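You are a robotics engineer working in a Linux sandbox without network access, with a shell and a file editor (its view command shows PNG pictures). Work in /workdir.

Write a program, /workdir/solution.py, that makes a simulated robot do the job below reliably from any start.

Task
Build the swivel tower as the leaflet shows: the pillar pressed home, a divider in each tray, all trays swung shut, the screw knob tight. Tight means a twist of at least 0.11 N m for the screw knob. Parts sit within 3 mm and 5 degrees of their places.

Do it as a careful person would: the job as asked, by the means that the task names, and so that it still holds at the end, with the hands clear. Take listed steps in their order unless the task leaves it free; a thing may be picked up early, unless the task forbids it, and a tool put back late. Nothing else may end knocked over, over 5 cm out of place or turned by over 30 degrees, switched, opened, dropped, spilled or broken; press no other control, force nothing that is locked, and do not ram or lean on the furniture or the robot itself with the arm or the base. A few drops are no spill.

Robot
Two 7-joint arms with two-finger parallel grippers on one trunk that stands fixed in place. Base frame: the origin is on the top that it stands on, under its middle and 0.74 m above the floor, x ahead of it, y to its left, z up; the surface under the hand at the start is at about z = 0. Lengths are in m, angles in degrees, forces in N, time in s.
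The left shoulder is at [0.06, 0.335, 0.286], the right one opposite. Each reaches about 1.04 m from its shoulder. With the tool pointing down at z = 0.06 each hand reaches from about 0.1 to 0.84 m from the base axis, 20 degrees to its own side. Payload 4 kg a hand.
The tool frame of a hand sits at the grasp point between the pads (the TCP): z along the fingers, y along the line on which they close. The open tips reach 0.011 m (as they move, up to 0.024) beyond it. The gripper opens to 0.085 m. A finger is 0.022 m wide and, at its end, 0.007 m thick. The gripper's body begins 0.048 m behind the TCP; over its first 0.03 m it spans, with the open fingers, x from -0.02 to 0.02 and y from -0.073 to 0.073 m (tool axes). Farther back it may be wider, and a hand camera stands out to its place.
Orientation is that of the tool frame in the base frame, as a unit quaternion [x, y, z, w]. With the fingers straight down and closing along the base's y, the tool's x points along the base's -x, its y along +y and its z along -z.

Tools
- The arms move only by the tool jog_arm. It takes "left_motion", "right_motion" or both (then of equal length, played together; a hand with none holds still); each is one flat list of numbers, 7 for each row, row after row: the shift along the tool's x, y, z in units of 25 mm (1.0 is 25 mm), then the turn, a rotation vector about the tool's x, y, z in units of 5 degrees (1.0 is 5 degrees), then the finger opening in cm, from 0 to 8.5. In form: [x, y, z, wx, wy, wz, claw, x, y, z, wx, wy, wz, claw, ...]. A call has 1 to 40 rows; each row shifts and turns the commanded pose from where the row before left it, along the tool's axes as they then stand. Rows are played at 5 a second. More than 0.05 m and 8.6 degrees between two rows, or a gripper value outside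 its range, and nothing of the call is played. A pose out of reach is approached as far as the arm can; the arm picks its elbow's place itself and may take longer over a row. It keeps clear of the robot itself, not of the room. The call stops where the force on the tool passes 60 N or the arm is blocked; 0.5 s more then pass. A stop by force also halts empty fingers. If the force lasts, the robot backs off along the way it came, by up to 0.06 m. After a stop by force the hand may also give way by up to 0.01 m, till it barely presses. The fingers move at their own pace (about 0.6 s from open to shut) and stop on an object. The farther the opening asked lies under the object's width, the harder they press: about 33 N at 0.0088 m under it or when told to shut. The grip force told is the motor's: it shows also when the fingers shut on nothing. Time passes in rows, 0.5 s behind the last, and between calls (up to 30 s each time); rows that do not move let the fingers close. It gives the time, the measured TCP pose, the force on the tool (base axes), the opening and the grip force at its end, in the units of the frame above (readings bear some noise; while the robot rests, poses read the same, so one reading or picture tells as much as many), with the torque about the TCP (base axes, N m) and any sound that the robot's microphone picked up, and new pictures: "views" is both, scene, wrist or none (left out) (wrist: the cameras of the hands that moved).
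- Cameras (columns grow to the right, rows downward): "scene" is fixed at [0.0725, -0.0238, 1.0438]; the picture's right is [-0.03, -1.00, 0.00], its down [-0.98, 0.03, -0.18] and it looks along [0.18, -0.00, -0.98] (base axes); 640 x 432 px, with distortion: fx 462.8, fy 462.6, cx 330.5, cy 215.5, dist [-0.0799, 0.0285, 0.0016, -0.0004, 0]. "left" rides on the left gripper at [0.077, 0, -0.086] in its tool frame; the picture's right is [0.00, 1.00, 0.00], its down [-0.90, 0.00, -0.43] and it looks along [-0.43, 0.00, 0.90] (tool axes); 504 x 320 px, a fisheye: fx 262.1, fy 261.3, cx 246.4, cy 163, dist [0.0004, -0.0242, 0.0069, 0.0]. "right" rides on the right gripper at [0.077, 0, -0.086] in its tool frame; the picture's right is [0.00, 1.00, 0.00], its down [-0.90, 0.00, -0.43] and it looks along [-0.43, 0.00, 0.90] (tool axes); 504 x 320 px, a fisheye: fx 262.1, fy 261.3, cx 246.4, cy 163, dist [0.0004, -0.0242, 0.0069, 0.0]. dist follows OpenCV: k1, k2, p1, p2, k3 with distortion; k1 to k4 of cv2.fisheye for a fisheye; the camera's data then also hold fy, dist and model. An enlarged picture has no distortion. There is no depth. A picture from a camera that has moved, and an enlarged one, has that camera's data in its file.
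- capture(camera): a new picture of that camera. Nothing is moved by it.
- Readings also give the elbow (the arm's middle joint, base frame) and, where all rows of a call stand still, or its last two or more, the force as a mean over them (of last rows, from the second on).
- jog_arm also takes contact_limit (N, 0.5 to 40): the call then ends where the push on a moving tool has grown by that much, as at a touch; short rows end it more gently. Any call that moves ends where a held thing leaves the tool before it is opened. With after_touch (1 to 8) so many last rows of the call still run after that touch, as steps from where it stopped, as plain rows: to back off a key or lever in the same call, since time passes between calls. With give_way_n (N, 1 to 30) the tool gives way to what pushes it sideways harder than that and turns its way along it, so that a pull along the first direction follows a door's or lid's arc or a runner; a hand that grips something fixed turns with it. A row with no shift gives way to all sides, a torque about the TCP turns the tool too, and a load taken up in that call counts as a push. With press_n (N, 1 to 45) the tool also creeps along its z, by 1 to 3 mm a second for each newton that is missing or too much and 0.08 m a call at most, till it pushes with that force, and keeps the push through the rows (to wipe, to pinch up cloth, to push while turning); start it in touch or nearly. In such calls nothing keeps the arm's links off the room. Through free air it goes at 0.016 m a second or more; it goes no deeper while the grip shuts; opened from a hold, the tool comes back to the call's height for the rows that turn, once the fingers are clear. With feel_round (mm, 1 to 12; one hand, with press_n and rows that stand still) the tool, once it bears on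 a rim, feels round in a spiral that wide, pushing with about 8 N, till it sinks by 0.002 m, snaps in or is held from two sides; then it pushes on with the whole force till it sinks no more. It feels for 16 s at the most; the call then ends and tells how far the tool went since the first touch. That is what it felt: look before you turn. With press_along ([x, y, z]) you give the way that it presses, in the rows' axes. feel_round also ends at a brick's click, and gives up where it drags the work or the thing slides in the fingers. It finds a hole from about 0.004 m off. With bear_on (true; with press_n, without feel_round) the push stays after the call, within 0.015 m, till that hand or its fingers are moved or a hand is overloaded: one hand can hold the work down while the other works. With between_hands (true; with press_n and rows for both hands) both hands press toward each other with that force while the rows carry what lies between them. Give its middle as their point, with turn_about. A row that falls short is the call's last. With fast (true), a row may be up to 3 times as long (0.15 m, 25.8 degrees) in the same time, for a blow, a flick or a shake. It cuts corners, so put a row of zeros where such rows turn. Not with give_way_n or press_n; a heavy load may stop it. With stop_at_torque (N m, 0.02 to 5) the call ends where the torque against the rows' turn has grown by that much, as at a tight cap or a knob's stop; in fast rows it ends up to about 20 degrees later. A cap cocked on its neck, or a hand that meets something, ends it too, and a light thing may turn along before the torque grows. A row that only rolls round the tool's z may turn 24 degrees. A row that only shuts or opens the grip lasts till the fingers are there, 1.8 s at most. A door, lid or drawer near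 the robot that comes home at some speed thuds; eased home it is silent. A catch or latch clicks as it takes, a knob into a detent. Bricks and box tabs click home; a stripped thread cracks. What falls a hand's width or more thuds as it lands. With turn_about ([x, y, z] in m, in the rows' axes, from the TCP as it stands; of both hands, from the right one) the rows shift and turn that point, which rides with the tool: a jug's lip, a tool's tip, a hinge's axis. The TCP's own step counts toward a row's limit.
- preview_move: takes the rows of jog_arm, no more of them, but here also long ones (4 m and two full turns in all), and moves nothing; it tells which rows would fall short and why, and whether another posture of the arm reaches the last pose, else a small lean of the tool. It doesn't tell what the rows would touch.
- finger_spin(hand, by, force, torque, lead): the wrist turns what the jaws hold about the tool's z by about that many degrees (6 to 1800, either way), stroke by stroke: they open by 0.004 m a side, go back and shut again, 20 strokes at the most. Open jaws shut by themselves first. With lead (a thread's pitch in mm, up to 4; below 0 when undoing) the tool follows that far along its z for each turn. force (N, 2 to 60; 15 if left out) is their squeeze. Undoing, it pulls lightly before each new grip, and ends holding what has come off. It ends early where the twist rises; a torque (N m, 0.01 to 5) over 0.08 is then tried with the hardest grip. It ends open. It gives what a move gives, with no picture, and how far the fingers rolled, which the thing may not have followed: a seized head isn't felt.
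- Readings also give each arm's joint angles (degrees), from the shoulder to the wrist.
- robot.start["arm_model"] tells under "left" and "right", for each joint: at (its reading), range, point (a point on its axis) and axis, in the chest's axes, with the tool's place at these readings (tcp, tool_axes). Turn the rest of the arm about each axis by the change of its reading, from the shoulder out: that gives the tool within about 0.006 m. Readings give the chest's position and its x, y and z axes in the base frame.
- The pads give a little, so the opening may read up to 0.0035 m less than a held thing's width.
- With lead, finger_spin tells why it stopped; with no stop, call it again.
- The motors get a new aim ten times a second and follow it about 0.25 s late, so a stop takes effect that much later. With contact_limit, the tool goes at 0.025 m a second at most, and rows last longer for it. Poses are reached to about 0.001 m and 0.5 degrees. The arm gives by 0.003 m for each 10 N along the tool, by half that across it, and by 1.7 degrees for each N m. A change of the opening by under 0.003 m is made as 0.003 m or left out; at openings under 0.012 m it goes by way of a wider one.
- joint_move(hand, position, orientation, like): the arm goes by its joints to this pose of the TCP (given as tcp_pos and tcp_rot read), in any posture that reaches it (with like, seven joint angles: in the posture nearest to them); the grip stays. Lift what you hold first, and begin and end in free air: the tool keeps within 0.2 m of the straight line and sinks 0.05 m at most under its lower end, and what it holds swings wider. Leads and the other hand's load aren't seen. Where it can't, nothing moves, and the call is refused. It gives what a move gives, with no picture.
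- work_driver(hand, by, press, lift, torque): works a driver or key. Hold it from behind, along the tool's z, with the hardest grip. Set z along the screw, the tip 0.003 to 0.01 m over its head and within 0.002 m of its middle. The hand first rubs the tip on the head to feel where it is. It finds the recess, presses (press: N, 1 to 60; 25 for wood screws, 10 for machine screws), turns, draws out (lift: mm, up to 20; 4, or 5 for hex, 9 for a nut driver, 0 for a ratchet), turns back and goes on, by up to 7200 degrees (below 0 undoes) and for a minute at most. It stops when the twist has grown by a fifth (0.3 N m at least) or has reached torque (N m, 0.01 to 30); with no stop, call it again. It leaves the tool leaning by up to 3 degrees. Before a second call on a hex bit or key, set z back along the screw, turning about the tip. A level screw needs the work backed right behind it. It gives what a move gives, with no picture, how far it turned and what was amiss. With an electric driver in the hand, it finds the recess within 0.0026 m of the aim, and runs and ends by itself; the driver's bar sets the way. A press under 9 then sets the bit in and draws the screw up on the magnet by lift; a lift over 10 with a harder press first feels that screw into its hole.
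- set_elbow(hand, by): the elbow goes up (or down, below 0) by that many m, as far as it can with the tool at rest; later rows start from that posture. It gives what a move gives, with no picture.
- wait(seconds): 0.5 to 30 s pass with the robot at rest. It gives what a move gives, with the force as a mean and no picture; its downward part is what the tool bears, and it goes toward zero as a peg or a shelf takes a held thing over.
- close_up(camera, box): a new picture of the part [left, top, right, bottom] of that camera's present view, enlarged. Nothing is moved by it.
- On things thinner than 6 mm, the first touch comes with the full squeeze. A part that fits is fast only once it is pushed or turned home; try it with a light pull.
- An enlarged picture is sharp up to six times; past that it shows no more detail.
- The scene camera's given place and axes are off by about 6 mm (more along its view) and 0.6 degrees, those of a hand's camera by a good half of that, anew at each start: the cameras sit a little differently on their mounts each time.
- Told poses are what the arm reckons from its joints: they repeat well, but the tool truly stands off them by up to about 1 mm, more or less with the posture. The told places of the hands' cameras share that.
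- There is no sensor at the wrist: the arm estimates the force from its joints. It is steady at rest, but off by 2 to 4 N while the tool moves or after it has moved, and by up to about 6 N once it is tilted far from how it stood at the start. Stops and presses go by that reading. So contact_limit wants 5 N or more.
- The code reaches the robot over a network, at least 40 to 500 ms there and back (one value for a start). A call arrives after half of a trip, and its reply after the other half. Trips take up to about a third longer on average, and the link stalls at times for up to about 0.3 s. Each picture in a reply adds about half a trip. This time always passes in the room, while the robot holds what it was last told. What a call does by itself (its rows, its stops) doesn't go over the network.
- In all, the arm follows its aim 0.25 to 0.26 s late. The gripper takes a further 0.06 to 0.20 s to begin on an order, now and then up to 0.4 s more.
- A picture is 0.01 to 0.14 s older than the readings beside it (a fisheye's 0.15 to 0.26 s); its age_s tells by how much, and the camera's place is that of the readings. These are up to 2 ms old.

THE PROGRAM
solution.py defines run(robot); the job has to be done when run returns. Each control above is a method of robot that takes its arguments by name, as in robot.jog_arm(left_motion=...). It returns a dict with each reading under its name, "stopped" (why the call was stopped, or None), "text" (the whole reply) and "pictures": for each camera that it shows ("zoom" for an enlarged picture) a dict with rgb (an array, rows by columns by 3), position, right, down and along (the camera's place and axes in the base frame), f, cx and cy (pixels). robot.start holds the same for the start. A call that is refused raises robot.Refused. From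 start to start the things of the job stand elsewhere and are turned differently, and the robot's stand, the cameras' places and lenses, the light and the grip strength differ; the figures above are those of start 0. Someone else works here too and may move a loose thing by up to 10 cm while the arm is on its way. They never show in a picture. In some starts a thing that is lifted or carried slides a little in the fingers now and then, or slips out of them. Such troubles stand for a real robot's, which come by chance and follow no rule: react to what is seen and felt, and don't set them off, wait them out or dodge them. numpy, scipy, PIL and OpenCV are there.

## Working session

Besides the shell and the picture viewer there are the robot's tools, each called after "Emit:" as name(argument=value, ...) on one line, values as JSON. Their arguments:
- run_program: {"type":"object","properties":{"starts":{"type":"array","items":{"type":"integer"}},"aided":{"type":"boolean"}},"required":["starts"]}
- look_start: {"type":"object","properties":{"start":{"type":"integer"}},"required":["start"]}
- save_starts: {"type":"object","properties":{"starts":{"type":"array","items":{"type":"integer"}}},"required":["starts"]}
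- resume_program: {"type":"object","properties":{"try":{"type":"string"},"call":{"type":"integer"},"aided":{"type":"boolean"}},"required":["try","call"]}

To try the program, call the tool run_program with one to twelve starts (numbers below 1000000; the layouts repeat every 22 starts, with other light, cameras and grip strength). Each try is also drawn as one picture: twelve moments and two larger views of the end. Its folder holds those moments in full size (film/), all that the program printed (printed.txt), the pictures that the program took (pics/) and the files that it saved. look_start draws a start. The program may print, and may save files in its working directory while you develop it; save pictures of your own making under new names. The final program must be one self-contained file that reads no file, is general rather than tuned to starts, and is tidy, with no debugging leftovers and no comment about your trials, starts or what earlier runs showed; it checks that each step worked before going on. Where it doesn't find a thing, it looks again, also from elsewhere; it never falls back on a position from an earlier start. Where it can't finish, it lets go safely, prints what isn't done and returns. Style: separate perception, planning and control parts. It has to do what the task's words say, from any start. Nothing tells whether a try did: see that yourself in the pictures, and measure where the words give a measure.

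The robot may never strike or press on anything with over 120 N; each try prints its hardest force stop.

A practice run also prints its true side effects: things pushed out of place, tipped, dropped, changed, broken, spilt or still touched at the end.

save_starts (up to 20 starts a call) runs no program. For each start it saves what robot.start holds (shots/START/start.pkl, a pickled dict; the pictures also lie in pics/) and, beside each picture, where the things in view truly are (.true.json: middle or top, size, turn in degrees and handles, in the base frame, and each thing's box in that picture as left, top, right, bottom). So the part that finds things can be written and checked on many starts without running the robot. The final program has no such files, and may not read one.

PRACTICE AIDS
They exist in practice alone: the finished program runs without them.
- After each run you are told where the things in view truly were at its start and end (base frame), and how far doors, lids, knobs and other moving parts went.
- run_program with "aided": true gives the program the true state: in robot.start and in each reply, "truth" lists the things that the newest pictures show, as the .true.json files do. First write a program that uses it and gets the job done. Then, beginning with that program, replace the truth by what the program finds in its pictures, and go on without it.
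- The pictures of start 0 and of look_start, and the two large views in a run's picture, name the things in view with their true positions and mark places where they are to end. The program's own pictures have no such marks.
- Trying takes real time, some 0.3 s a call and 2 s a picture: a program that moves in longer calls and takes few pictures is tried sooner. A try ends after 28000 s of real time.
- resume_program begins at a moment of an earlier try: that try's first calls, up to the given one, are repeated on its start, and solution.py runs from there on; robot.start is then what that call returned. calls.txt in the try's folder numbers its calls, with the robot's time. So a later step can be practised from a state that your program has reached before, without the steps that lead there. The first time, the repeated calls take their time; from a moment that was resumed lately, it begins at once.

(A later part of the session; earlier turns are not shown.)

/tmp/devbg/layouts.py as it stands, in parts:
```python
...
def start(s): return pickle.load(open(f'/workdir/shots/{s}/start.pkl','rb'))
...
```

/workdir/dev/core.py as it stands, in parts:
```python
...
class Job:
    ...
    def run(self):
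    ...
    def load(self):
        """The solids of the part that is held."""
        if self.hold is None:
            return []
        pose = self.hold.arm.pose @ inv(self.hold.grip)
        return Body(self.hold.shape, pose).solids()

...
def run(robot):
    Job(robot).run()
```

```bash
cd /workdir; sed -n 205,275p src/40_planning.py; cat dev/ed.py dev/rec.py dev/resume.sh dev/snap.py dev/mockall.sh; ls runs; ls dev
```

```text
HAND_BALLS = np.array([(0, 0, -250, 50), (0, 0, -195, 48), (0, 0, -135, 45), (55, 22, -158, 35),
                       (55, -22, -158, 35), (80, 0, -105, 27), (-38, 0, -105, 28), (0, 0, -80, 35),
                       (0, 48, -68, 28), (0, -48, -68, 28), (0, 0, -30, 32), (0, 0, 5, 22)]) * MM


def ball_gap(first, second):
    return (cdist(first[:, :3], second[:, :3]) - first[:, 3:] - second[:, 3]).min()


def glide(start, end, step=0.048, angle=8.3, extra_roll=0, pivot=None):
    """Poses from one pose to another: in a straight line, or in an arc round `pivot`."""
    axis = np.cross(start[:3, 2], end[:3, 2])
    swing = unit(axis) * np.arctan2(norm(axis), start[:3, 2] @ end[:3, 2])
    roll = yaw_of(inv(turn(swing) @ start) @ end) + extra_roll
    a, b = start[:3, 3], end[:3, 3]
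    length = norm(b - a)
    if pivot is not None:
        first, last = complex(*a[:2] - pivot), complex(*b[:2] - pivot)
        length = np.hypot(abs(np.log(last / first)) * max(abs(first), abs(last)), b[2] - a[2])
    count = int(np.ceil(max(1, length / step, np.hypot(roll, np.degrees(norm(swing))) / angle)))
    poses = []
    for t in np.arange(1, count + 1) / count:
        pose = turn(swing * t) @ start @ turn_z(roll * t)
        pose[:3, 3] = a + (b - a) * t
        if pivot is not None:
            spot = first * (last / first) ** t
            pose[:2, 3] = pivot + [spot.real, spot.imag]
        poses.append(pose)
    return poses


def raised(pose, height):
    """The pose, lifted to at least that height."""
    return shift(z=max(height - pose[2, 3], 0)) @ pose


def climb(start, end):
    """The poses straight up or down from one pose to another; none if they are the same."""
    return glide(start, end) if abs(end[2, 3] - start[2, 3]) > 1e-6 else []


@dataclass
class Route:
    """A way for an arm, the joints at its end and the room that it sweeps.

    A leg is a list of poses for the tool, or one pose with the joints to swing to.
    """
    legs: list
    joints: np.ndarray
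    balls: np.ndarray

    def __add__(self, later):
        return Route(self.legs + later.legs, later.joints, np.vstack([self.balls, later.balls]))


@dataclass
class Site:
    """Where a part is taken or put, what stands round it, and from how far above it is reached."""
    pose: np.ndarray
    things: list
    above: float
    crowding: dict = field(default_factory=dict)


@dataclass
class Transfer:
    """A way to carry a part: which arm holds it how, and the pose that it is put to."""
    side: str
    grip: np.ndarray
    target: np.ndarray
    cost: float
def sub(f,a,b,c=1):
    f='/workdir/src/'+[x for x in __import__('os').listdir('/workdir/src') if x.startswith(f)][0]
    s=open(f).read(); assert s.count(a)>=1,(f,a); open(f,'w').write(s.replace(a,b,c))
def between(f,a,b,new):
    """replaces from the start of a up to (not including) b"""
    f='/workdir/src/'+[x for x in __import__('os').listdir('/workdir/src') if x.startswith(f)][0]
    s=open(f).read(); i=s.index(a); j=s.index(b,i+len(a)) if b else len(s); open(f,'w').write(s[:i]+new+s[j:])


# ---------------------------------------------------------------- dev recorder
import pickle as _pk, os as _os, sys as _sys, time as _time, traceback as _tb
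class _Rec:
    def __init__(s, robot, past=None):
        s._r, s.Refused, s._past, s._f, s._n = robot, robot.Refused, list(past or []), open("log.pkl", "wb"), 0
        s.start = s._past.pop(0)[2] if s._past else robot.start
        s._save("start", {}, s.start)
    def _save(s, name, kw, reply):
        if isinstance(reply, dict) and reply.get("pictures"):
            reply = dict(reply, pictures={k: dict(p, rgb=cv2.imencode(".png", p["rgb"], [cv2.IMWRITE_PNG_COMPRESSION, 1])[1]) for k, p in reply["pictures"].items()})
        _pk.dump((name, kw, reply), s._f); s._f.flush()
    def __getattr__(s, name):
        def call(**kw):
            if s._past:
                was, _, reply = s._past.pop(0)
                assert was == name, (was, name, s._n)
            else:
                try: reply = getattr(s._r, name)(**kw)
                except s.Refused as e: reply = str(e)
            s._n += 1; s._save(name, kw, reply)
            if isinstance(reply, dict) and "clock" in reply:
                s._t0 = s.__dict__.get("_t0", reply["clock"])
                if reply["clock"] - s._t0 > LIMIT: raise RuntimeError("dev time limit")
            if isinstance(reply, str): raise s.Refused(reply)
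            return reply
        return call
def _load(path):
    out = []
    with open(path, "rb") as f:
        while True:
            try: name, kw, r = _pk.load(f)
            except EOFError: return out
            if isinstance(r, dict):
                for p in (r.get("pictures") or {}).values(): p["rgb"] = cv2.imdecode(p["rgb"], cv2.IMREAD_COLOR)
            out.append((name, kw, r))
SNAP, LIMIT = None, 1000
def _job(robot):
    if not SNAP: return Job(_Rec(robot))
    S = _pk.load(open(SNAP, "rb")); job = Job(_Rec(robot, [("start", {}, S["start"])])); sc = job.scene
    unpack = lambda d: {k: Body(globals()[s], p) for k, (s, p) in d.items()}
    sc.foot, sc.fixed, sc.loose, sc.built = S["foot"], unpack(S["fixed"]), unpack(S["loose"]), unpack(S["built"])
    for s, a in job.arms.items():
        a.read(S["last"]); a.mount.error, a.mount.weight, a.aim, a.claw = S["arms"][s]
    job.last_seen, job.screwed, job.working = S["last_seen"], S["screwed"], job.arms.get(S["working"])
    if S["hold"]: job.hold = Hold(job.arms[S["hold"][0]], *S["hold"][1:3], globals()[S["hold"][3]])
    job.planner.bench = bench_solids(sc.bench()); job.survey = lambda: None
    add = job.add; job.add = lambda step: None if step.name in sc.built else add(step)
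    return job
def run(robot):
    _job(robot).run()
#!/bin/bash
# resume.sh run call  (needs dev/snap.py run call once)
cd /workdir; echo "SNAP = '/workdir/dev/snap_$1_$2.pkl'" > /tmp/resume.py; ./build.sh dev/rec.py /tmp/resume.py ${@:3}
"""snap.py run call: state of the job after that call (by the run's own code) -> dev/snap.pkl; builds solution.py to go on from there."""
from replay import *; import os
run,n=sys.argv[1],int(sys.argv[2])
code=open(f'/workdir/runs/{run}/solution.py').read()
m,job,robot,ev=replay(run,n,quiet=True,hooks=()); assert robot.n>n,('diverged',robot.n)
names={getattr(m,k):k for k in ('TRAY','DIVIDER','PILLAR','LID','KNOB','FOOT','STAND','RACK')}
sc=job.scene; pack=lambda d:{k:(names[b.shape],b.pose) for k,b in d.items()}
last=next(x[2] for x in robot.log[n::-1] if isinstance(x[2],dict) and 'left_tcp_pos' in x[2])
pickle.dump(dict(start=robot.start,last=last,foot=sc.foot,fixed=pack(sc.fixed),loose=pack(sc.loose),built=pack(sc.built),
  arms={s:(a.mount.error,a.mount.weight,a.aim,a.claw) for s,a in job.arms.items()},last_seen=job.last_seen,screwed=getattr(job,'screwed',0.0),
  working=job.working and job.working.side,hold=job.hold and (job.hold.arm.side,job.hold.grip,job.hold.origin,names[job.hold.shape])),open(f'/workdir/dev/snap_{run}_{n}.pkl','wb'))
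print('built',list(sc.built),'hold',bool(job.hold))
os.system(f'/workdir/dev/resume.sh {run} {n}')
cd /workdir; cat src/*.py > dev/core.py; export OMP_NUM_THREADS=1 OPENBLAS_NUM_THREADS=1; (python3 dev/mock.py "${1:-range(0,10)}" > /tmp/a.txt 2>&1 & python3 dev/mock.py "${2:-range(10,20)}" > /tmp/b.txt 2>&1; wait); cat /tmp/a.txt /tmp/b.txt | cut -c1-400
002_start0
003_start0
004_start0
005_start0
006_start0
007_start0
008_start1
008_start10
008_start2
008_start3
008_start4
008_start5
008_start6
008_start7
008_start8
008_start9
009_start0
009_start12
009_start2
009_start5
010_start0
010_start12
010_start2
010_start5
011_start0
012_start0
013_start0
014_start0
015_start0
016_start0
017_start1
017_start10
017_start3
017_start4
017_start6
017_start7
017_start8
017_start9
cal003.pkl
cases.py
core.py
ed.py
exp_knob.py
kin.py
layouts.py
lib0.py
lib1.py
m0.png
m12.png
m18.png
m6.png
mock.py
mockall.sh
mont.py
r1.py
r2.py
r3.py
r4.py
r5.py
r6.py
r7.py
r8.py
rec.py
rect.py
replay.py
resume.sh
show.py
snap.py
snap_015_start0_274.pkl
surv.py
t1.py
t10.py
t11.py
t12.py
t13.py
t14.py
t15.py
t16.py
t17.py
t18.py
t19.py
t2.py
t20.py
t21.py
t22.py
t23.py
t24.py
t25.py
t26.py
t27.py
t28.py
t29.py
t3.py
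t30.py
t31.py
t32.py
t33.py
t4.py
t5.py
t6.py
t7.py
t8.py
t9.py
util.py
v.png
v1.png
why.py
why2.py
```

```bash
cd /workdir; cat dev/mock.py dev/replay.py dev/r7.py dev/util.py
```

```text
from util import *
from layouts import layout,start
import core,traceback
class Refused(Exception): pass
class Mock:
    Refused=Refused
    def __init__(s,n):
        s.start=start(n); s.t=0; s.log=[]
    def attach(s,job):
        s.job=job; s.q={h:a.joints.copy() for h,a in job.arms.items()}; s.aim={h:a.chain.forward(a.joints)[0] for h,a in job.arms.items()}
        s.off={h:inv(s.aim[h])@a.pose for h,a in job.arms.items()}; s.aim={h:a.pose.copy() for h,a in job.arms.items()}; s.gap={h:0.085 for h in s.q}; s.sw=0; s.mingap=1; s.elb=0
    def reply(s,text=''):
        r={'stopped':None,'text':text}
        for h,a in s.job.arms.items():
            r[h+'_tcp_pos']=s.aim[h][:3,3]; r[h+'_tcp_rot']=Rotation.from_matrix(s.aim[h][:3,:3]).as_quat(); r[h+'_joint angles']=np.degrees(s.q[h]); r[h+'_finger_gap']=s.gap[h]; r[h+'_elbow']=a.chain.forward(s.q[h])[2]
        return r
    def jog_arm(s,**kw):
        n=0
        for h,a in s.job.arms.items():
            if h+'_motion' not in kw: continue
            R=np.array(kw[h+'_motion']).reshape(-1,7); n=len(R); o=[x for x in s.job.arms.values() if x is not a][0]
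            for r in R:
                assert norm(r[:3])*.025<=0.05 and (norm(r[3:6])*5<=8.6 or (norm(r[:5])<1e-6 and abs(r[5])*5<=24)),r
                s.aim[h]=s.aim[h]@nudge(np.r_[r[:3]*.025,np.radians(r[3:6]*5)])
                keep=a.chain.LEAST_ROOM; a.chain.LEAST_ROOM=keep*0; f=a.chain.follow(s.q[h],[s.aim[h]]); a.chain.LEAST_ROOM=keep
                if f is None: s.log.append(f'SHORT {h} {np.degrees(s.q[h]).round().tolist()} {s.aim[h][:3,3].round(2)} '+'/'.join(f.name for f in traceback.extract_stack()[-7:-2])); return s.reply('out of reach')
                s.q[h]=f[0]; s.sw=max(s.sw,abs(np.degrees(f[0][2]))); s.mingap=min(s.mingap,ball_gap(a.chain.balls([s.aim[h]],f[1]),o.balls()))
            s.gap[h]=R[-1,6]/100 or s.job.width
        s.t+=n*0.2+0.8
        return s.reply()
    def joint_move(s,hand,position,orientation,like):
        a=s.job.arms[hand]; q=np.radians(like); s.t+=1+np.degrees(abs(q-s.q[hand]).max())/20; s.elb+=1; s.q[hand]=q
        s.aim[hand]=shift(*position); s.aim[hand][:3,:3]=Rotation.from_quat(orientation).as_matrix(); return s.reply()
class MJob(Job):
    def survey(s):
        L=layout(s.n); tp={t['name']:true_pose(t) for t in L}; sc=s.scene; P=shift(*tp['white pillar'][:2,3])
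        if s.m is not None:
            tp={t['name']:true_pose(t) for t in layout(s.m)}; d=P@inv(shift(*tp['white pillar'][:2,3])); tp={k:d@v for k,v in tp.items()}
        sc.foot=tp['tower foot']; sc.fixed['stand']=Body(STAND,P); sc.loose['pillar']=Body(PILLAR,P@shift(z=STAND_TOP))
        sc.set_rack(Body(RACK,P@shift(0.005,-0.155)),[x.name for x in s.steps if x.kind is DIVIDER_KIND]); s.planner.bench=bench_solids(sc.bench())
        for k in TRAY_HUES: sc.loose[k]=Body(TRAY,tp[k.replace(' ',' round ')])
        sc.loose['lid']=Body(LID,tp['tower lid']); sc.loose['knob']=Body(KNOB,shift(*tp['screw knob'][:3,3]))
        s.last_seen={x.name:shift() for x in s.steps}
        paths={}
        for a in s.arms.values():
            out=np.array([0.31,a.pose[1,3]])-a.chain.shoulder[:2]; out[0]=max(out[0],np.sqrt(max(.09-out[1]**2,0))); w=np.sign(a.chain.roll(a.pose))
            a.follow(glide(a.aim,a.chain.upright([*a.chain.shoulder[:2]+out,0.37],120*w))); a.follow([a.aim@turn_z(-w*k) for k in range(20,241,20)])
    def plan(s,step):
        s.width=step.kind.width; t,d=super().plan(step); s.robot.log.append(f"{step.name[0] if 'div' in step.name else step.name[:2]}{t.side[0].upper()}{t.cost:.0f}{'' if d else '>'}"); return t,d
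    def look_again(s,arm,step): return True
    def sight_tower(s,step):
        high=shift(z=s.CARRY-step.seat[2,3])@s.over_seat(step); s.watch(s.hold.arm,high,s.scene.tower())
    def align(s,step):
        s.sight_tower(step); arm=s.hold.arm; seat=s.over_seat(step); s.travel(arm,shift(z=step.lift+.003)@seat,dip=step.lift+.003); return seat
    def fit(s,step,seat): s.hold.arm.reach(seat); s.release(step)
    def inspect(s,step):
        arm=s.working; body=Body(step.kind.shape,s.scene.seat(step))
        s.watch(arm,raised(shift(z=0.02)@arm.aim,s.CARRY+0.02),body); s.scene.built[step.name]=Body(body.shape,step.seat)
if __name__=='__main__':
  for n in eval(sys.argv[1]):
    m=Mock(n%100); j=MJob(m); j.n=n%100; j.m=n//100-1 if n>=100 else None; j.ATTEMPTS=1; m.attach(j); t0=time.time()
    core.print=lambda *a: m.log.append('['+' '.join(a).replace('divider of the ','d ')[:60]+']') if 'built' not in a[0] else None
    j.run(); print(n,*m.log,f'| T{m.t:.0f} c{time.time()-t0:.0f} sw{m.sw:.0f} e{m.elb} g{m.mingap*1000:.0f}',flush=True)
"""replay(run) -> events: every fit with its views, the call number and the truth."""
import sys, pickle, copy, importlib.util, io, contextlib
sys.path.insert(0,'/workdir/dev')
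import cv2, numpy as np
class End(BaseException): pass
def load(path):
    out=[]
    with open(path,'rb') as f:
        while True:
            try: out.append(pickle.load(f))
            except EOFError: return out
def decode(r):
    if isinstance(r,dict) and r.get('pictures'):
        r=dict(r,pictures={k:dict(p,rgb=cv2.imdecode(p['rgb'],cv2.IMREAD_COLOR)) for k,p in r['pictures'].items()})
    return r
class Fake:
    class Refused(Exception): pass
    def __init__(s,log,upto=None):
        s.log,s.n,s.upto=log,0,upto or len(log)-1; s.start=decode(log[0][2]); s.truth=log[0][2].get('truth',[])
    def __getattr__(s,name):
        def call(**kw):
            s.n+=1
            if s.n>s.upto: raise End('end')
            was,_,r=s.log[s.n]
            if was!=name: raise End(f'diverged at {s.n}: {was} != {name}')
            if isinstance(r,str): raise s.Refused(r)
            s.truth=r.get('truth',s.truth); return decode(r)
        return call
def module(path):
    spec=importlib.util.spec_from_file_location('sol',path); m=importlib.util.module_from_spec(spec); sys.modules['sol']=m; spec.loader.exec_module(m); return m
def replay(run,upto=None,code=None,hooks=('fit_on_table','fit_in_tower','fit_divider','fit_in_hand','fit_turnable'),quiet=False):
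    m=module(code or f'/workdir/runs/{run}/solution.py'); robot=Fake(load(f'/workdir/runs/{run}/log.pkl'),upto); events=[]; depth=[0]
    def wrap(name):
        f=getattr(m,name)
        def g(body,views,*a,**k):
            before=body.pose.copy(); depth[0]+=1
            solids=a[0] if a else []
            try: res=f(body,views,*a,**k)
            finally: depth[0]-=1
            if depth[0]==0:
                vs=views if isinstance(views,list) else [views]
                vs=[copy.copy(v) for v in vs]
                for v in vs: v.cover=list(v.cover)
                events.append(dict(fn=name,n=robot.n,caller=sys._getframe(1).f_code.co_name,before=before,body=copy.copy(body),views=vs,solids=list(solids),res=res,truth=robot.truth,args=a))
            return res
        setattr(m,name,g)
    for h in hooks:
        if hasattr(m,h): wrap(h)
    m.print=lambda *a,**k: (quiet or print(f'[{robot.n}]',*a))
    if getattr(m,'SNAP',None): m._Rec=lambda r,p=None:r; job=m._job(robot)
    else: job=m.Job(robot)
    try: job.run()
    except End as e: quiet or print(e)
    except (KeyError,RuntimeError) as e: print("Error",e)
    return m,job,robot,events
"""r7.py run from: knob calls with relative angle and torque."""
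from util import *; from replay import *
log=load(f'/workdir/runs/{sys.argv[1]}/log.pkl')
for n in eval(sys.argv[2]):
    name,kw,r=log[n]
    if name!='jog_arm' or isinstance(r,str): continue
    h='left' if 'left_motion' in kw else 'right'; T={t['name']:t for t in r.get('truth',[])}; k,f=T.get('screw knob'),T.get('tower foot') or T.get('tower lid')
    print(n,h[0],'press' if 'press_n' in kw else '     ',f"t{r['clock']:.0f}",(np.array(r[h+'_tcp_pos'])/MM).round(1),f"g{r[h+'_finger_gap']/MM:.0f}",np.round(r[h+'_wrist_force']).astype(int),'Tz',r[h+'_ft_torque'][2],(r['stopped'] or '')[26:50],r.get('heard',''),k and f and (np.round(np.array(k['centre'])/MM).astype(int).tolist(),k['tilt'],round(wrap(k['yaw']-f['yaw'])),f['yaw']))
import pickle,sys,json,time; sys.path.insert(0,'/workdir/dev')
from core import *
from mont import mont; from PIL import Image
np.set_printoptions(precision=3,suppress=True,linewidth=200)
def save(ims,cols=3,f='/workdir/dev/v.png'): Image.fromarray(mont(ims,cols)).save(f)
def overlay(view,bodies,solids=(),scale=2,crop=None,label='',gain=1.0):
    im=cv2.resize(np.clip(view.picture['rgb']*gain,0,255).astype(np.uint8),None,fx=scale,fy=scale,interpolation=cv2.INTER_CUBIC)
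    allp=[]
    for b in bodies:
        oth=[s for o in bodies if o is not b for s in o.solids()]
        t=EdgeTrace(b,view,[*solids,*oth])
        if t.count<1: continue
        bl=t.blur(0.4*MM); t.scan(2*bl.max()); off,w=t.nearest(bl)
        for p,ww in zip(t.pixels,w):
            cv2.circle(im,tuple(np.rint(((p+0.5)*scale-0.5)*8).astype(int)),8,(0,255,0) if ww>0.4 else (255,0,255),-1,cv2.LINE_AA,3)
        allp.append(t.pixels)
    if crop and allp:
        c=(np.vstack(allp).min(0)+np.vstack(allp).max(0))/2*scale
        x,y=np.clip(c-crop/2,0,np.maximum(np.array(im.shape[1::-1])-crop,0)).astype(int); im=im[y:y+crop,x:x+crop].copy()
    cv2.putText(im,label,(4,16),0,0.5,(255,255,0),1)
    return im
OFF={'tower foot':(6.5,-8.5),'tower lid':(9.5,-11)}
def true_pose(t):
    off=OFF.get(t['name'],(0,-6.5) if 'tray' in t['name'] else (0,0))
    return shift(t['centre'][0],t['centre'][1],t['foot_top_z'][0])@turn_z(t['yaw'])@shift(off[0]*MM,off[1]*MM)
def shape_of(n):
    return TRAY if 'tray' in n else {'tower foot':FOOT,'tower lid':LID,'white pillar':PILLAR,'white divider':DIVIDER,'screw knob':KNOB}.get(n)
def zoom(path,mount=None):
    p=pickle.load(open(path,'rb'))
    cover=[s.moved(p['tool']) for s in hand_solids(p['gap'])+finger_solids(p['gap'])] if 'tool' in p else []
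    return View(p,mount or Mount(0.004,0.4),cover)
def fitdims(make,p0,items,doubts=(1.5,1,0.7,0.5,0.3,0.25,0.2,0.2),solids=(),prior=3.0):
    """items: (pose, view); make(p)->Shape with constant sample count"""
    p=np.array(p0,float)
    for d in doubts:
        A=np.eye(len(p))/prior**2; b=A@(np.array(p0)-p); ws=[]
        for pose,v in items:
            sh=make(p); t=EdgeTrace(Body(sh,pose),v,solids)
            if t.count<3: continue
            eye=place(inv(pose),v.pose[:3,3]); S=sh.samples(eye)[:,:3]
            idx=[np.argmin(norm(S-l,axis=1)) for l in t.local]
            bl=t.blur(d*MM); t.scan(2.5*bl.max()); off,w=t.nearest(bl); ws.append(w.mean())
            J=[]
            for k in range(len(p)):
                q=p.copy(); q[k]+=1e-4; S2=make(q).samples(eye)[:,:3]
                if len(S2)!=len(S): q[k]-=2e-4; S2=2*S-make(q).samples(eye)[:,:3]
                J.append((t.pull*((S2-S)[idx]@pose[:3,:3].T)).sum(1)/1e-4)
            J=np.array(J).T; w=w/t.blur(0.2*MM)**2
            A+=J.T@(J*w[:,None]); b+=J.T@(off*w)
        p+=np.linalg.solve(A,b)
    return p,np.sqrt(np.diag(inv(A))),np.array(ws)
```

```bash
cd /workdir; grep -n "def crowding" src/40_planning.py; sed -n 328,392p src/40_planning.py; python3 - <<'E'
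import pickle
s=pickle.load(open('shots/0/start.pkl','rb'))
print(s['arm_model']['left']['range'])
E
cat runs/017_start7/printed.txt | tail -20; cat runs/017_start1/printed.txt | tail; cat runs/017_start3/printed.txt | tail -8;  cat runs/017_start8/printed.txt | tail -8
```

```text
321:    def crowding(self, pose, gap, things):

        things, fixed = near(things), near(self.robot + self.bench)
        spare = min(clearance(fingers, things) * 4 - 6 * MM, clearance(hand, things) - 4 * MM,
                    clearance(np.vstack([fingers, hand]), fixed) - 8 * MM, hand[:, 2].min() - 0.015)
        return np.inf if spare < 0 else 1.5 * max(1 - spare / 0.012, 0) ** 2

    def sweep(self, side, poses, elbows):
        """The balls that an arm sweeps, or None if it would meet the bench or the other arm."""
        balls = self.chains[side].balls(poses, np.array(elbows))
        links = balls[:-len(HAND_BALLS) * len(poses)]
        hit = any((solid.distance(links[:, :3]) < links[:, 3]).any() for solid in self.bench)
        hit |= (self.neighbour[side].distance(balls[:, :3]) < balls[:, 3] + 0.005).any()
        return None if hit else balls

    def trace(self, side, joints, poses):
        """The route along given poses, or None if the arm cannot follow them."""
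        if not poses:
            return Route([], joints, np.empty((0, 4)))
        followed = self.chains[side].follow(joints, poses)
        balls = self.sweep(side, poses, followed[1]) if followed else None
        return None if balls is None else Route([(poses, None)], followed[0], balls)

    def route(self, side, joints, start, end, things, load=(), dip=0.0, fussy=False):
        """A route up, across and down, from whose end the tool can sink by `dip` and rise again.

        `load` holds points of a carried part in the tool frame.  A fussy route must leave the
        arm in a good posture.
        """
        body = np.vstack([HAND_BALLS, *(np.r_[point, 0] for point in load)])
        fixed = self.bench + self.robot

        def gaps(poses, solids):
            centres = np.stack([place(pose, body[:, :3]) for pose in poses])
            return np.array([(solid.distance(centres) - body[:, 3]).min() for solid in solids])

        allowed = gaps([start, end], fixed) - 4 * MM

        def clear(poses, margin):
            least = np.r_[np.minimum(allowed, margin), [margin] * len(things)]
            return (gaps(poses, fixed + things) > least).all()

        low = shift(z=-dip) @ end
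        onward = climb(end, low) + climb(low, raised(end, self.HEADROOM if dip else 0))
        glides, spare = itertools.tee(self.glides(side, joints, start, end, clear))
        easy = (route for route in glides if self.chains[side].is_easy(route.joints))
        swings = self.swings(side, joints, start, end, clear)
        routes = itertools.chain(easy, swings, () if fussy else spare)
        return next((route for route in routes if self.trace(side, route.joints, onward)), None)

    def glides(self, side, joints, start, end, clear):
        """The lowest clear routes in rows: a straight one, and one round the shoulder."""
        chain = self.chains[side]
        roll = 360 * round((chain.roll(end) - chain.roll(start) - yaw_of(inv(start) @ end)) / 360)
        for pivot in (None, chain.shoulder[:2]):
            for height in np.arange(min(start[2, 3], end[2, 3]), 0.45, 0.02):
                up, over = raised(start, height), raised(end, height)
                if clear([up, *glide(up, over, 0.02, 12, roll, pivot)], 0.015):
                    poses = (climb(start, up) + glide(up, over, extra_roll=roll, pivot=pivot)
                             + climb(over, end))
                    route = self.trace(side, joints, poses)
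                    if route:
                        yield route
                    break

    def swings(self, side, joints, start, end, clear):
[[-175.0, 175.0], [-126.0, 126.0], [-175.0, 175.0], [2.0, 145.0], [-175.0, 175.0], [-117.0, 117.0], [-175.0, 175.0]]
divider of the orange tray: it found no way there; nothing moved
divider of the orange tray: it found no way there; nothing moved
divider of the orange tray: it found no way there; nothing moved
divider of the orange tray: it found no way there; nothing moved
divider of the orange tray: it found no way there; nothing moved
divider of the orange tray: it found no way there; nothing moved
Stopped, as the divider of the orange tray would not go into its place. Not done: divider of the orange tray, red tray, divider of the red tray, lid, knob, tightening.
stroke 248 1438 sunk 0.7 tower 0.1 False
stroke 248 1685 sunk 0.7 tower -0.2 False
stroke 248 1934 sunk 0.9 tower -0.4 False
stroke 166 2100 sunk 0.5 tower -0.6 False
stroke 24 2125 sunk 0.2 tower -0.1 False
stroke 24 2148 sunk 0.3 tower -0.1 False
stroke 24 2172 sunk 0.9 tower 0.2 False
stroke 24 2188 sunk 0.8 tower -4.7 True
stroke 24 2211 sunk 1.9 tower -12.6 False
The tower is built.
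stroke 168 2100 sunk 2.0 tower 0.6 False
stroke 24 2124 sunk 0.4 tower -0.3 False
stroke 24 2148 sunk 0.1 tower -0.2 False
stroke 24 2172 sunk -0.2 tower 0.1 False
stroke 24 2195 sunk 0.4 tower 0.7 False
stroke 24 2219 sunk 1.1 tower -12.1 False
stroke 24 2242 sunk 2.0 tower -8.9 False
The tower is built.
stroke 24 2124 sunk 0.1 tower 0.1 False
stroke 24 2148 sunk 0.4 tower 0.2 False
stroke 24 2172 sunk 0.1 tower 0.3 False
stroke 24 2195 sunk 0.1 tower -0.2 False
stroke 24 2219 sunk 0.4 tower -0.4 False
stroke 24 2244 sunk 4.5 tower -0.1 False
stroke 24 2261 sunk 3.2 tower -0.5 True
The tower is built.
```

```bash
cd /workdir/dev; for r in 1 3 4 8; do n=$(wc -l < ../runs/017_start$r/calls.txt); echo == $r $n; python3 - <<E
from replay import *
log=load('/workdir/runs/017_start$r/log.pkl'); print(len(log))
import subprocess
print(subprocess.run(['python3','r7.py','017_start$r',f'range({len(log)-28},{len(log)})'],capture_output=True,text=True).stdout)
E
done; ls ../runs/017_start1
```

```text
== 1 379
380
352 l press t647 [193.  -49.1 174.5] g28 [-2  5 12] Tz 0.15   ([192, -50, 154], 0, 80, -18.0)
353 l press t654 [192.5 -50.8 174. ] g28 [-3  0 11] Tz 0.15   ([192, -50, 154], 0, -86, -18.0)
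355 l press t656 [192.2 -50.7 173.8] g28 [-4  3 12] Tz 0.16   ([193, -50, 154], 0, -109, -18.0)
357 l press t658 [192.  -50.3 173.5] g28 [-3  3 13] Tz 0.21   ([193, -50, 154], 0, -133, -18.0)
359 l press t660 [192.5 -49.9 172.6] g27 [-2  4 12] Tz 0.38   ([193, -50, 154], 0, -149, -18.0)
361 l       t662 [192.6 -50.  172.5] g40 [0 2 1] Tz 0.21   ([193, -50, 154], 0, -149, -18.0)
362 l       t663 [193.  -49.2 176.5] g40 [0 1 1] Tz -0.02   ([193, -50, 154], 0, -149, -18.0)
363 l       t667 [193.1 -49.7 176.9] g40 [-1  2  0] Tz 0.26   ([193, -50, 154], 0, -149, -18.0)
364 l       t668 [194.  -49.8 173.9] g40 [0 2 0] Tz 0.19   ([193, -50, 154], 0, -149, -18.0)
365 l       t669 [193.7 -49.6 174. ] g27 [-1  2  0] Tz 0.19   ([193, -50, 154], 0, -149, -18.0)
366 l press t671 [193.6 -49.6 173.9] g27 [-3  5 12] Tz 0.17   ([193, -50, 154], 0, -149, -18.0)
367 l press t673 [195.7 -50.1 173.1] g28 [-1  2  0] Tz 0.21 d): the torque grew by t  ([195, -51, 154], 0, -155, -23.0)
369 l       t674 [196.2 -50.4 173.1] g40 [0 1 0] Tz 0.18   ([195, -51, 154], 0, -155, -23.0)
370 l       t676 [196.1 -50.4 182.1] g40 [0 1 0] Tz 0.12   ([195, -51, 154], 0, -155, -23.0)
371 l       t677 [195.6 -50.3 182.5] g40 [0 0 0] Tz 0.05   ([195, -51, 154], 0, -155, -23.0)
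372 l       t678 [196.9 -50.6 174.7] g40 [-1  1  1] Tz 0.22   ([195, -51, 154], 0, -155, -23.0)
373 l       t679 [196.7 -50.4 174.6] g28 [-2  2  1] Tz 0.21   ([196, -51, 154], 0, -155, -23.0)
374 l press t680 [196.8 -50.5 174.6] g28 [-4  5 12] Tz 0.14   ([196, -51, 154], 0, -155, -23.0)
375 l press t682 [198.3 -52.2 172.7] g27 [-1  0  8] Tz 0.41   ([198, -52, 154], 0, -155, -35.0)
377 l       t684 [198.2 -52.3 172.6] g40 [0 1 0] Tz 0.15   ([198, -53, 154], 0, -155, -35.0)
378 l       t685 [196.8 -51.  177.6] g40 [ 0  1 -1] Tz 0.09   ([198, -53, 154], 0, -155, -35.0)
379 l       t686 [197.  -51.4 259.3] g40 [ 0  1 -1] Tz 0.11   ([198, -53, 154], 0, -155, -35.0)

== 3 375
376
348 r press t748 [217.3 -34.1 172.4] g27 [-7  3 11] Tz -0.03   ([219, -34, 154], 0, 179, 73.0)
350 r press t751 [217.7 -33.7 172.3] g27 [-6  1 10] Tz 0.03   ([219, -34, 154], 0, 155, 73.0)
352 r press t754 [218.  -33.4 172.5] g27 [-5  3 11] Tz 0.03   ([219, -34, 154], 0, 131, 73.0)
354 r       t757 [217.8 -33.6 172.4] g40 [-1  2  0] Tz 0.01   ([219, -34, 154], 0, 131, 73.0)
355 r       t758 [219.6 -34.8 176.9] g40 [-1  0 -1] Tz -0.06   ([219, -34, 154], 0, 131, 73.0)
356 r       t763 [219.6 -35.3 176.2] g40 [-2  3  0] Tz 0.0   ([219, -34, 154], 0, 131, 73.0)
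357 r       t764 [219.7 -35.3 174.1] g40 [-1  3 -1] Tz 0.02   ([219, -34, 154], 0, 131, 73.0)
358 r       t765 [219.5 -34.9 174.5] g27 [-2  4  0] Tz -0.01   ([218, -35, 154], 0, 131, 73.0)
359 r press t767 [219.4 -34.4 174.3] g27 [-1  1 11] Tz 0.01   ([218, -34, 154], 0, 131, 73.0)
360 r press t769 [219.3 -35.1 173.9] g27 [ 0  0 13] Tz 0.24   ([218, -34, 154], 0, 108, 73.0)
362 r press t772 [218.5 -34.2 172.8] g28 [-3  0 11] Tz 0.5   ([217, -33, 154], 0, 101, 61.0)
364 r       t775 [218.5 -34.4 172.7] g40 [-1  0 -1] Tz 0.09   ([217, -33, 154], 0, 102, 61.0)
365 r       t776 [219.4 -34.9 177.6] g40 [0 2 0] Tz 0.0   ([217, -33, 154], 0, 102, 61.0)
366 r       t778 [219.6 -34.7 177.1] g40 [-2  1  1] Tz 0.08   ([217, -33, 154], 0, 102, 61.0)
367 r       t779 [217.5 -33.2 174.5] g40 [-1  1 -1] Tz 0.14   ([217, -33, 154], 0, 102, 61.0)
368 r       t780 [217.5 -33.1 174.6] g40 [-1  1 -1] Tz 0.16   ([217, -33, 154], 0, 102, 61.0)
369 r       t782 [217.6 -33.4 174.6] g28 [-1  0 -1] Tz 0.14   ([217, -33, 154], 0, 102, 61.0)
370 r press t784 [217.5 -33.2 174.6] g28 [-1 -3 11] Tz 0.12   ([217, -33, 154], 0, 102, 61.0)
371 r press t786 [216.6 -31.1 172.6] g27 [-2  2  8] Tz 0.47   ([216, -30, 154], 0, 101, 52.0)
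373 r       t788 [216.5 -31.  172.6] g40 [-2  2 -1] Tz 0.13   ([216, -30, 154], 0, 101, 52.0)
374 r       t790 [217.7 -32.9 177.9] g40 [-2  0  0] Tz -0.04   ([216, -30, 154], 0, 101, 52.0)
375 r       t791 [217.8 -32.1 259.3] g40 [0 3 0] Tz -0.11   ([216, -30, 154], 0, 101, 52.0)

== 4 389
390
362 l press t652 [ 260.3 -122.2  172.5] g27 [ 1  1 12] Tz 0.07   ([260, -123, 154], 0, -117, -91.0)
364 l press t654 [ 259.9 -122.3  172.2] g27 [ 0  1 13] Tz 0.04   ([260, -123, 154], 0, -140, -91.0)
366 l       t656 [ 259.8 -122.3  172.2] g40 [-1 -2  0] Tz 0.06   ([260, -123, 154], 0, -140, -91.0)
367 l       t657 [ 259.4 -121.5  174.5] g40 [-1 -2  0] Tz -0.01   ([260, -123, 154], 0, -140, -91.0)
368 l       t662 [ 258.8 -121.4  174.6] g40 [-1 -1  0] Tz 0.06   ([260, -123, 154], 0, -140, -91.0)
369 l       t663 [ 260.3 -122.   173.7] g40 [-1 -1  0] Tz 0.04   ([260, -123, 154], 0, -140, -91.0)
370 l       t664 [ 260.3 -122.   173.8] g27 [-1  0  1] Tz 0.09   ([261, -123, 154], 0, -140, -91.0)
371 l press t666 [ 260.4 -122.1  173.7] g27 [-2  3 12] Tz 0.06   ([261, -123, 154], 0, -140, -91.0)
372 l press t668 [ 260.5 -122.2  173.6] g27 [-2  3 12] Tz 0.06   ([261, -123, 154], 0, -164, -91.0)
374 l press t670 [ 261.1 -122.6  173.6] g27 [-1  1 10] Tz 0.12   ([262, -123, 154], 0, 174, -92.0)
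376 l press t673 [ 261.4 -123.4  171.4] g28 [-1 -2 10] Tz 0.19   ([262, -124, 154], 0, 171, -104.0)
378 l       t675 [ 261.4 -123.3  171.4] g40 [-2 -2  0] Tz -0.07   ([262, -124, 154], 0, 172, -104.0)
379 l       t676 [ 259.4 -122.2  175. ] g40 [-1 -2  0] Tz -0.05   ([262, -124, 154], 0, 172, -104.0)
380 l       t678 [ 259.7 -121.7  175.1] g40 [-1 -1  0] Tz 0.24   ([262, -124, 154], 0, 172, -104.0)
381 l       t679 [ 262.1 -124.6  173.4] g40 [-2 -1  0] Tz 0.15   ([262, -124, 154], 0, 172, -104.0)
382 l       t680 [ 262.  -124.8  174.4] g40 [-1  0  0] Tz 0.04   ([262, -124, 154], 0, 172, -104.0)
383 l       t681 [ 262.3 -124.5  174.2] g27 [-1 -1  0] Tz 0.15   ([263, -125, 154], 0, 172, -104.0)
384 l press t683 [ 262.6 -124.1  174. ] g27 [-1  3 12] Tz 0.15   ([263, -125, 154], 0, 172, -104.0)
385 l press t685 [ 262.6 -124.9  170.9] g28 [ 0  0 10] Tz 0.23   ([264, -125, 154], 0, 172, -108.0)
387 l       t687 [ 262.6 -124.9  170.8] g40 [0 0 0] Tz 0.07   ([264, -125, 154], 0, 172, -108.0)
388 l       t688 [ 261.3 -124.3  174.2] g40 [ 0 -2 -1] Tz -0.06   ([264, -125, 154], 0, 172, -108.0)
389 l       t690 [ 261.8 -124.7  259.6] g40 [-1 -2 -1] Tz -0.12   ([264, -125, 154], 0, 172, -108.0)

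== 8 402
403
375 l press t800 [199.  -64.3 172.4] g27 [ 2  4 11] Tz 0.14   ([198, -65, 154], 0, -53, -1.0)
377 l press t804 [199.1 -64.8 172.3] g27 [ 2  7 13] Tz -0.08   ([198, -65, 154], 0, -77, -1.0)
379 l       t806 [198.9 -64.8 172.2] g40 [1 2 0] Tz -0.04   ([198, -65, 154], 0, -76, -1.0)
380 l       t808 [196.8 -65.4 175.7] g40 [0 2 1] Tz -0.02   ([198, -65, 154], 0, -76, -1.0)
381 l       t812 [196.9 -65.6 175.5] g40 [1 1 0] Tz -0.05   ([198, -65, 154], 0, -76, -1.0)
382 l       t813 [198.3 -65.9 174.5] g40 [1 1 0] Tz 0.06   ([198, -65, 154], 0, -76, -1.0)
383 l       t815 [198.1 -65.7 174.4] g27 [1 1 0] Tz 0.08   ([198, -65, 154], 0, -77, -1.0)
384 l press t817 [198.  -65.5 174.2] g27 [-1  4 12] Tz 0.08   ([198, -65, 154], 0, -76, -2.0)
385 l press t819 [197.6 -65.5 174.1] g27 [-2  4 12] Tz 0.34   ([198, -65, 154], 0, -99, -2.0)
387 l press t822 [198.3 -65.2 173.7] g27 [-1  4  9] Tz 0.38   ([199, -65, 154], 0, -122, -2.0)
389 l press t825 [198.8 -65.  169.2] g27 [1 4 6] Tz 0.1   ([199, -65, 154], 0, -122, -2.0)
391 l       t828 [198.8 -65.  169.1] g40 [0 1 1] Tz 0.07   ([199, -65, 154], 0, -122, -2.0)
392 l       t829 [197.8 -65.2 176.3] g40 [2 1 1] Tz 0.18   ([199, -65, 154], 0, -122, -2.0)
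393 l       t831 [198.1 -65.5 176.2] g40 [ 1  0 -1] Tz 0.2   ([199, -65, 154], 0, -122, -2.0)
394 l       t832 [200.2 -66.4 173.6] g40 [0 1 0] Tz 0.3   ([199, -65, 154], 0, -122, -2.0)
395 l       t833 [200.  -66.6 174.9] g40 [0 0 0] Tz 0.15   ([199, -65, 154], 0, -122, -2.0)
396 l       t835 [200.2 -66.1 175. ] g28 [-1  2  2] Tz 0.08   ([200, -65, 154], 0, -121, -3.0)
397 l press t837 [199.9 -65.7 174.4] g28 [-4  6 13] Tz 0.05   ([200, -65, 154], 0, -121, -3.0)
398 l press t839 [200.5 -66.3 171.2] g27 [-1  2  0] Tz 0.0 d): the torque grew by t  ([202, -65, 154], 0, -121, -3.0)
400 l       t841 [201.  -66.1 171.2] g40 [0 1 0] Tz -0.01   ([202, -64, 154], 0, -121, -3.0)
401 l       t843 [201.2 -65.6 180.3] g40 [ 0  1 -1] Tz 0.2   ([202, -64, 154], 0, -121, -3.0)
402 l       t844 [200.9 -65.6 260.6] g40 [ 0  0 -2] Tz 0.02   ([202, -64, 154], 0, -121, -3.0)

calls.txt
film
film.png
log.pkl
pics
printed.txt
solution.py
```

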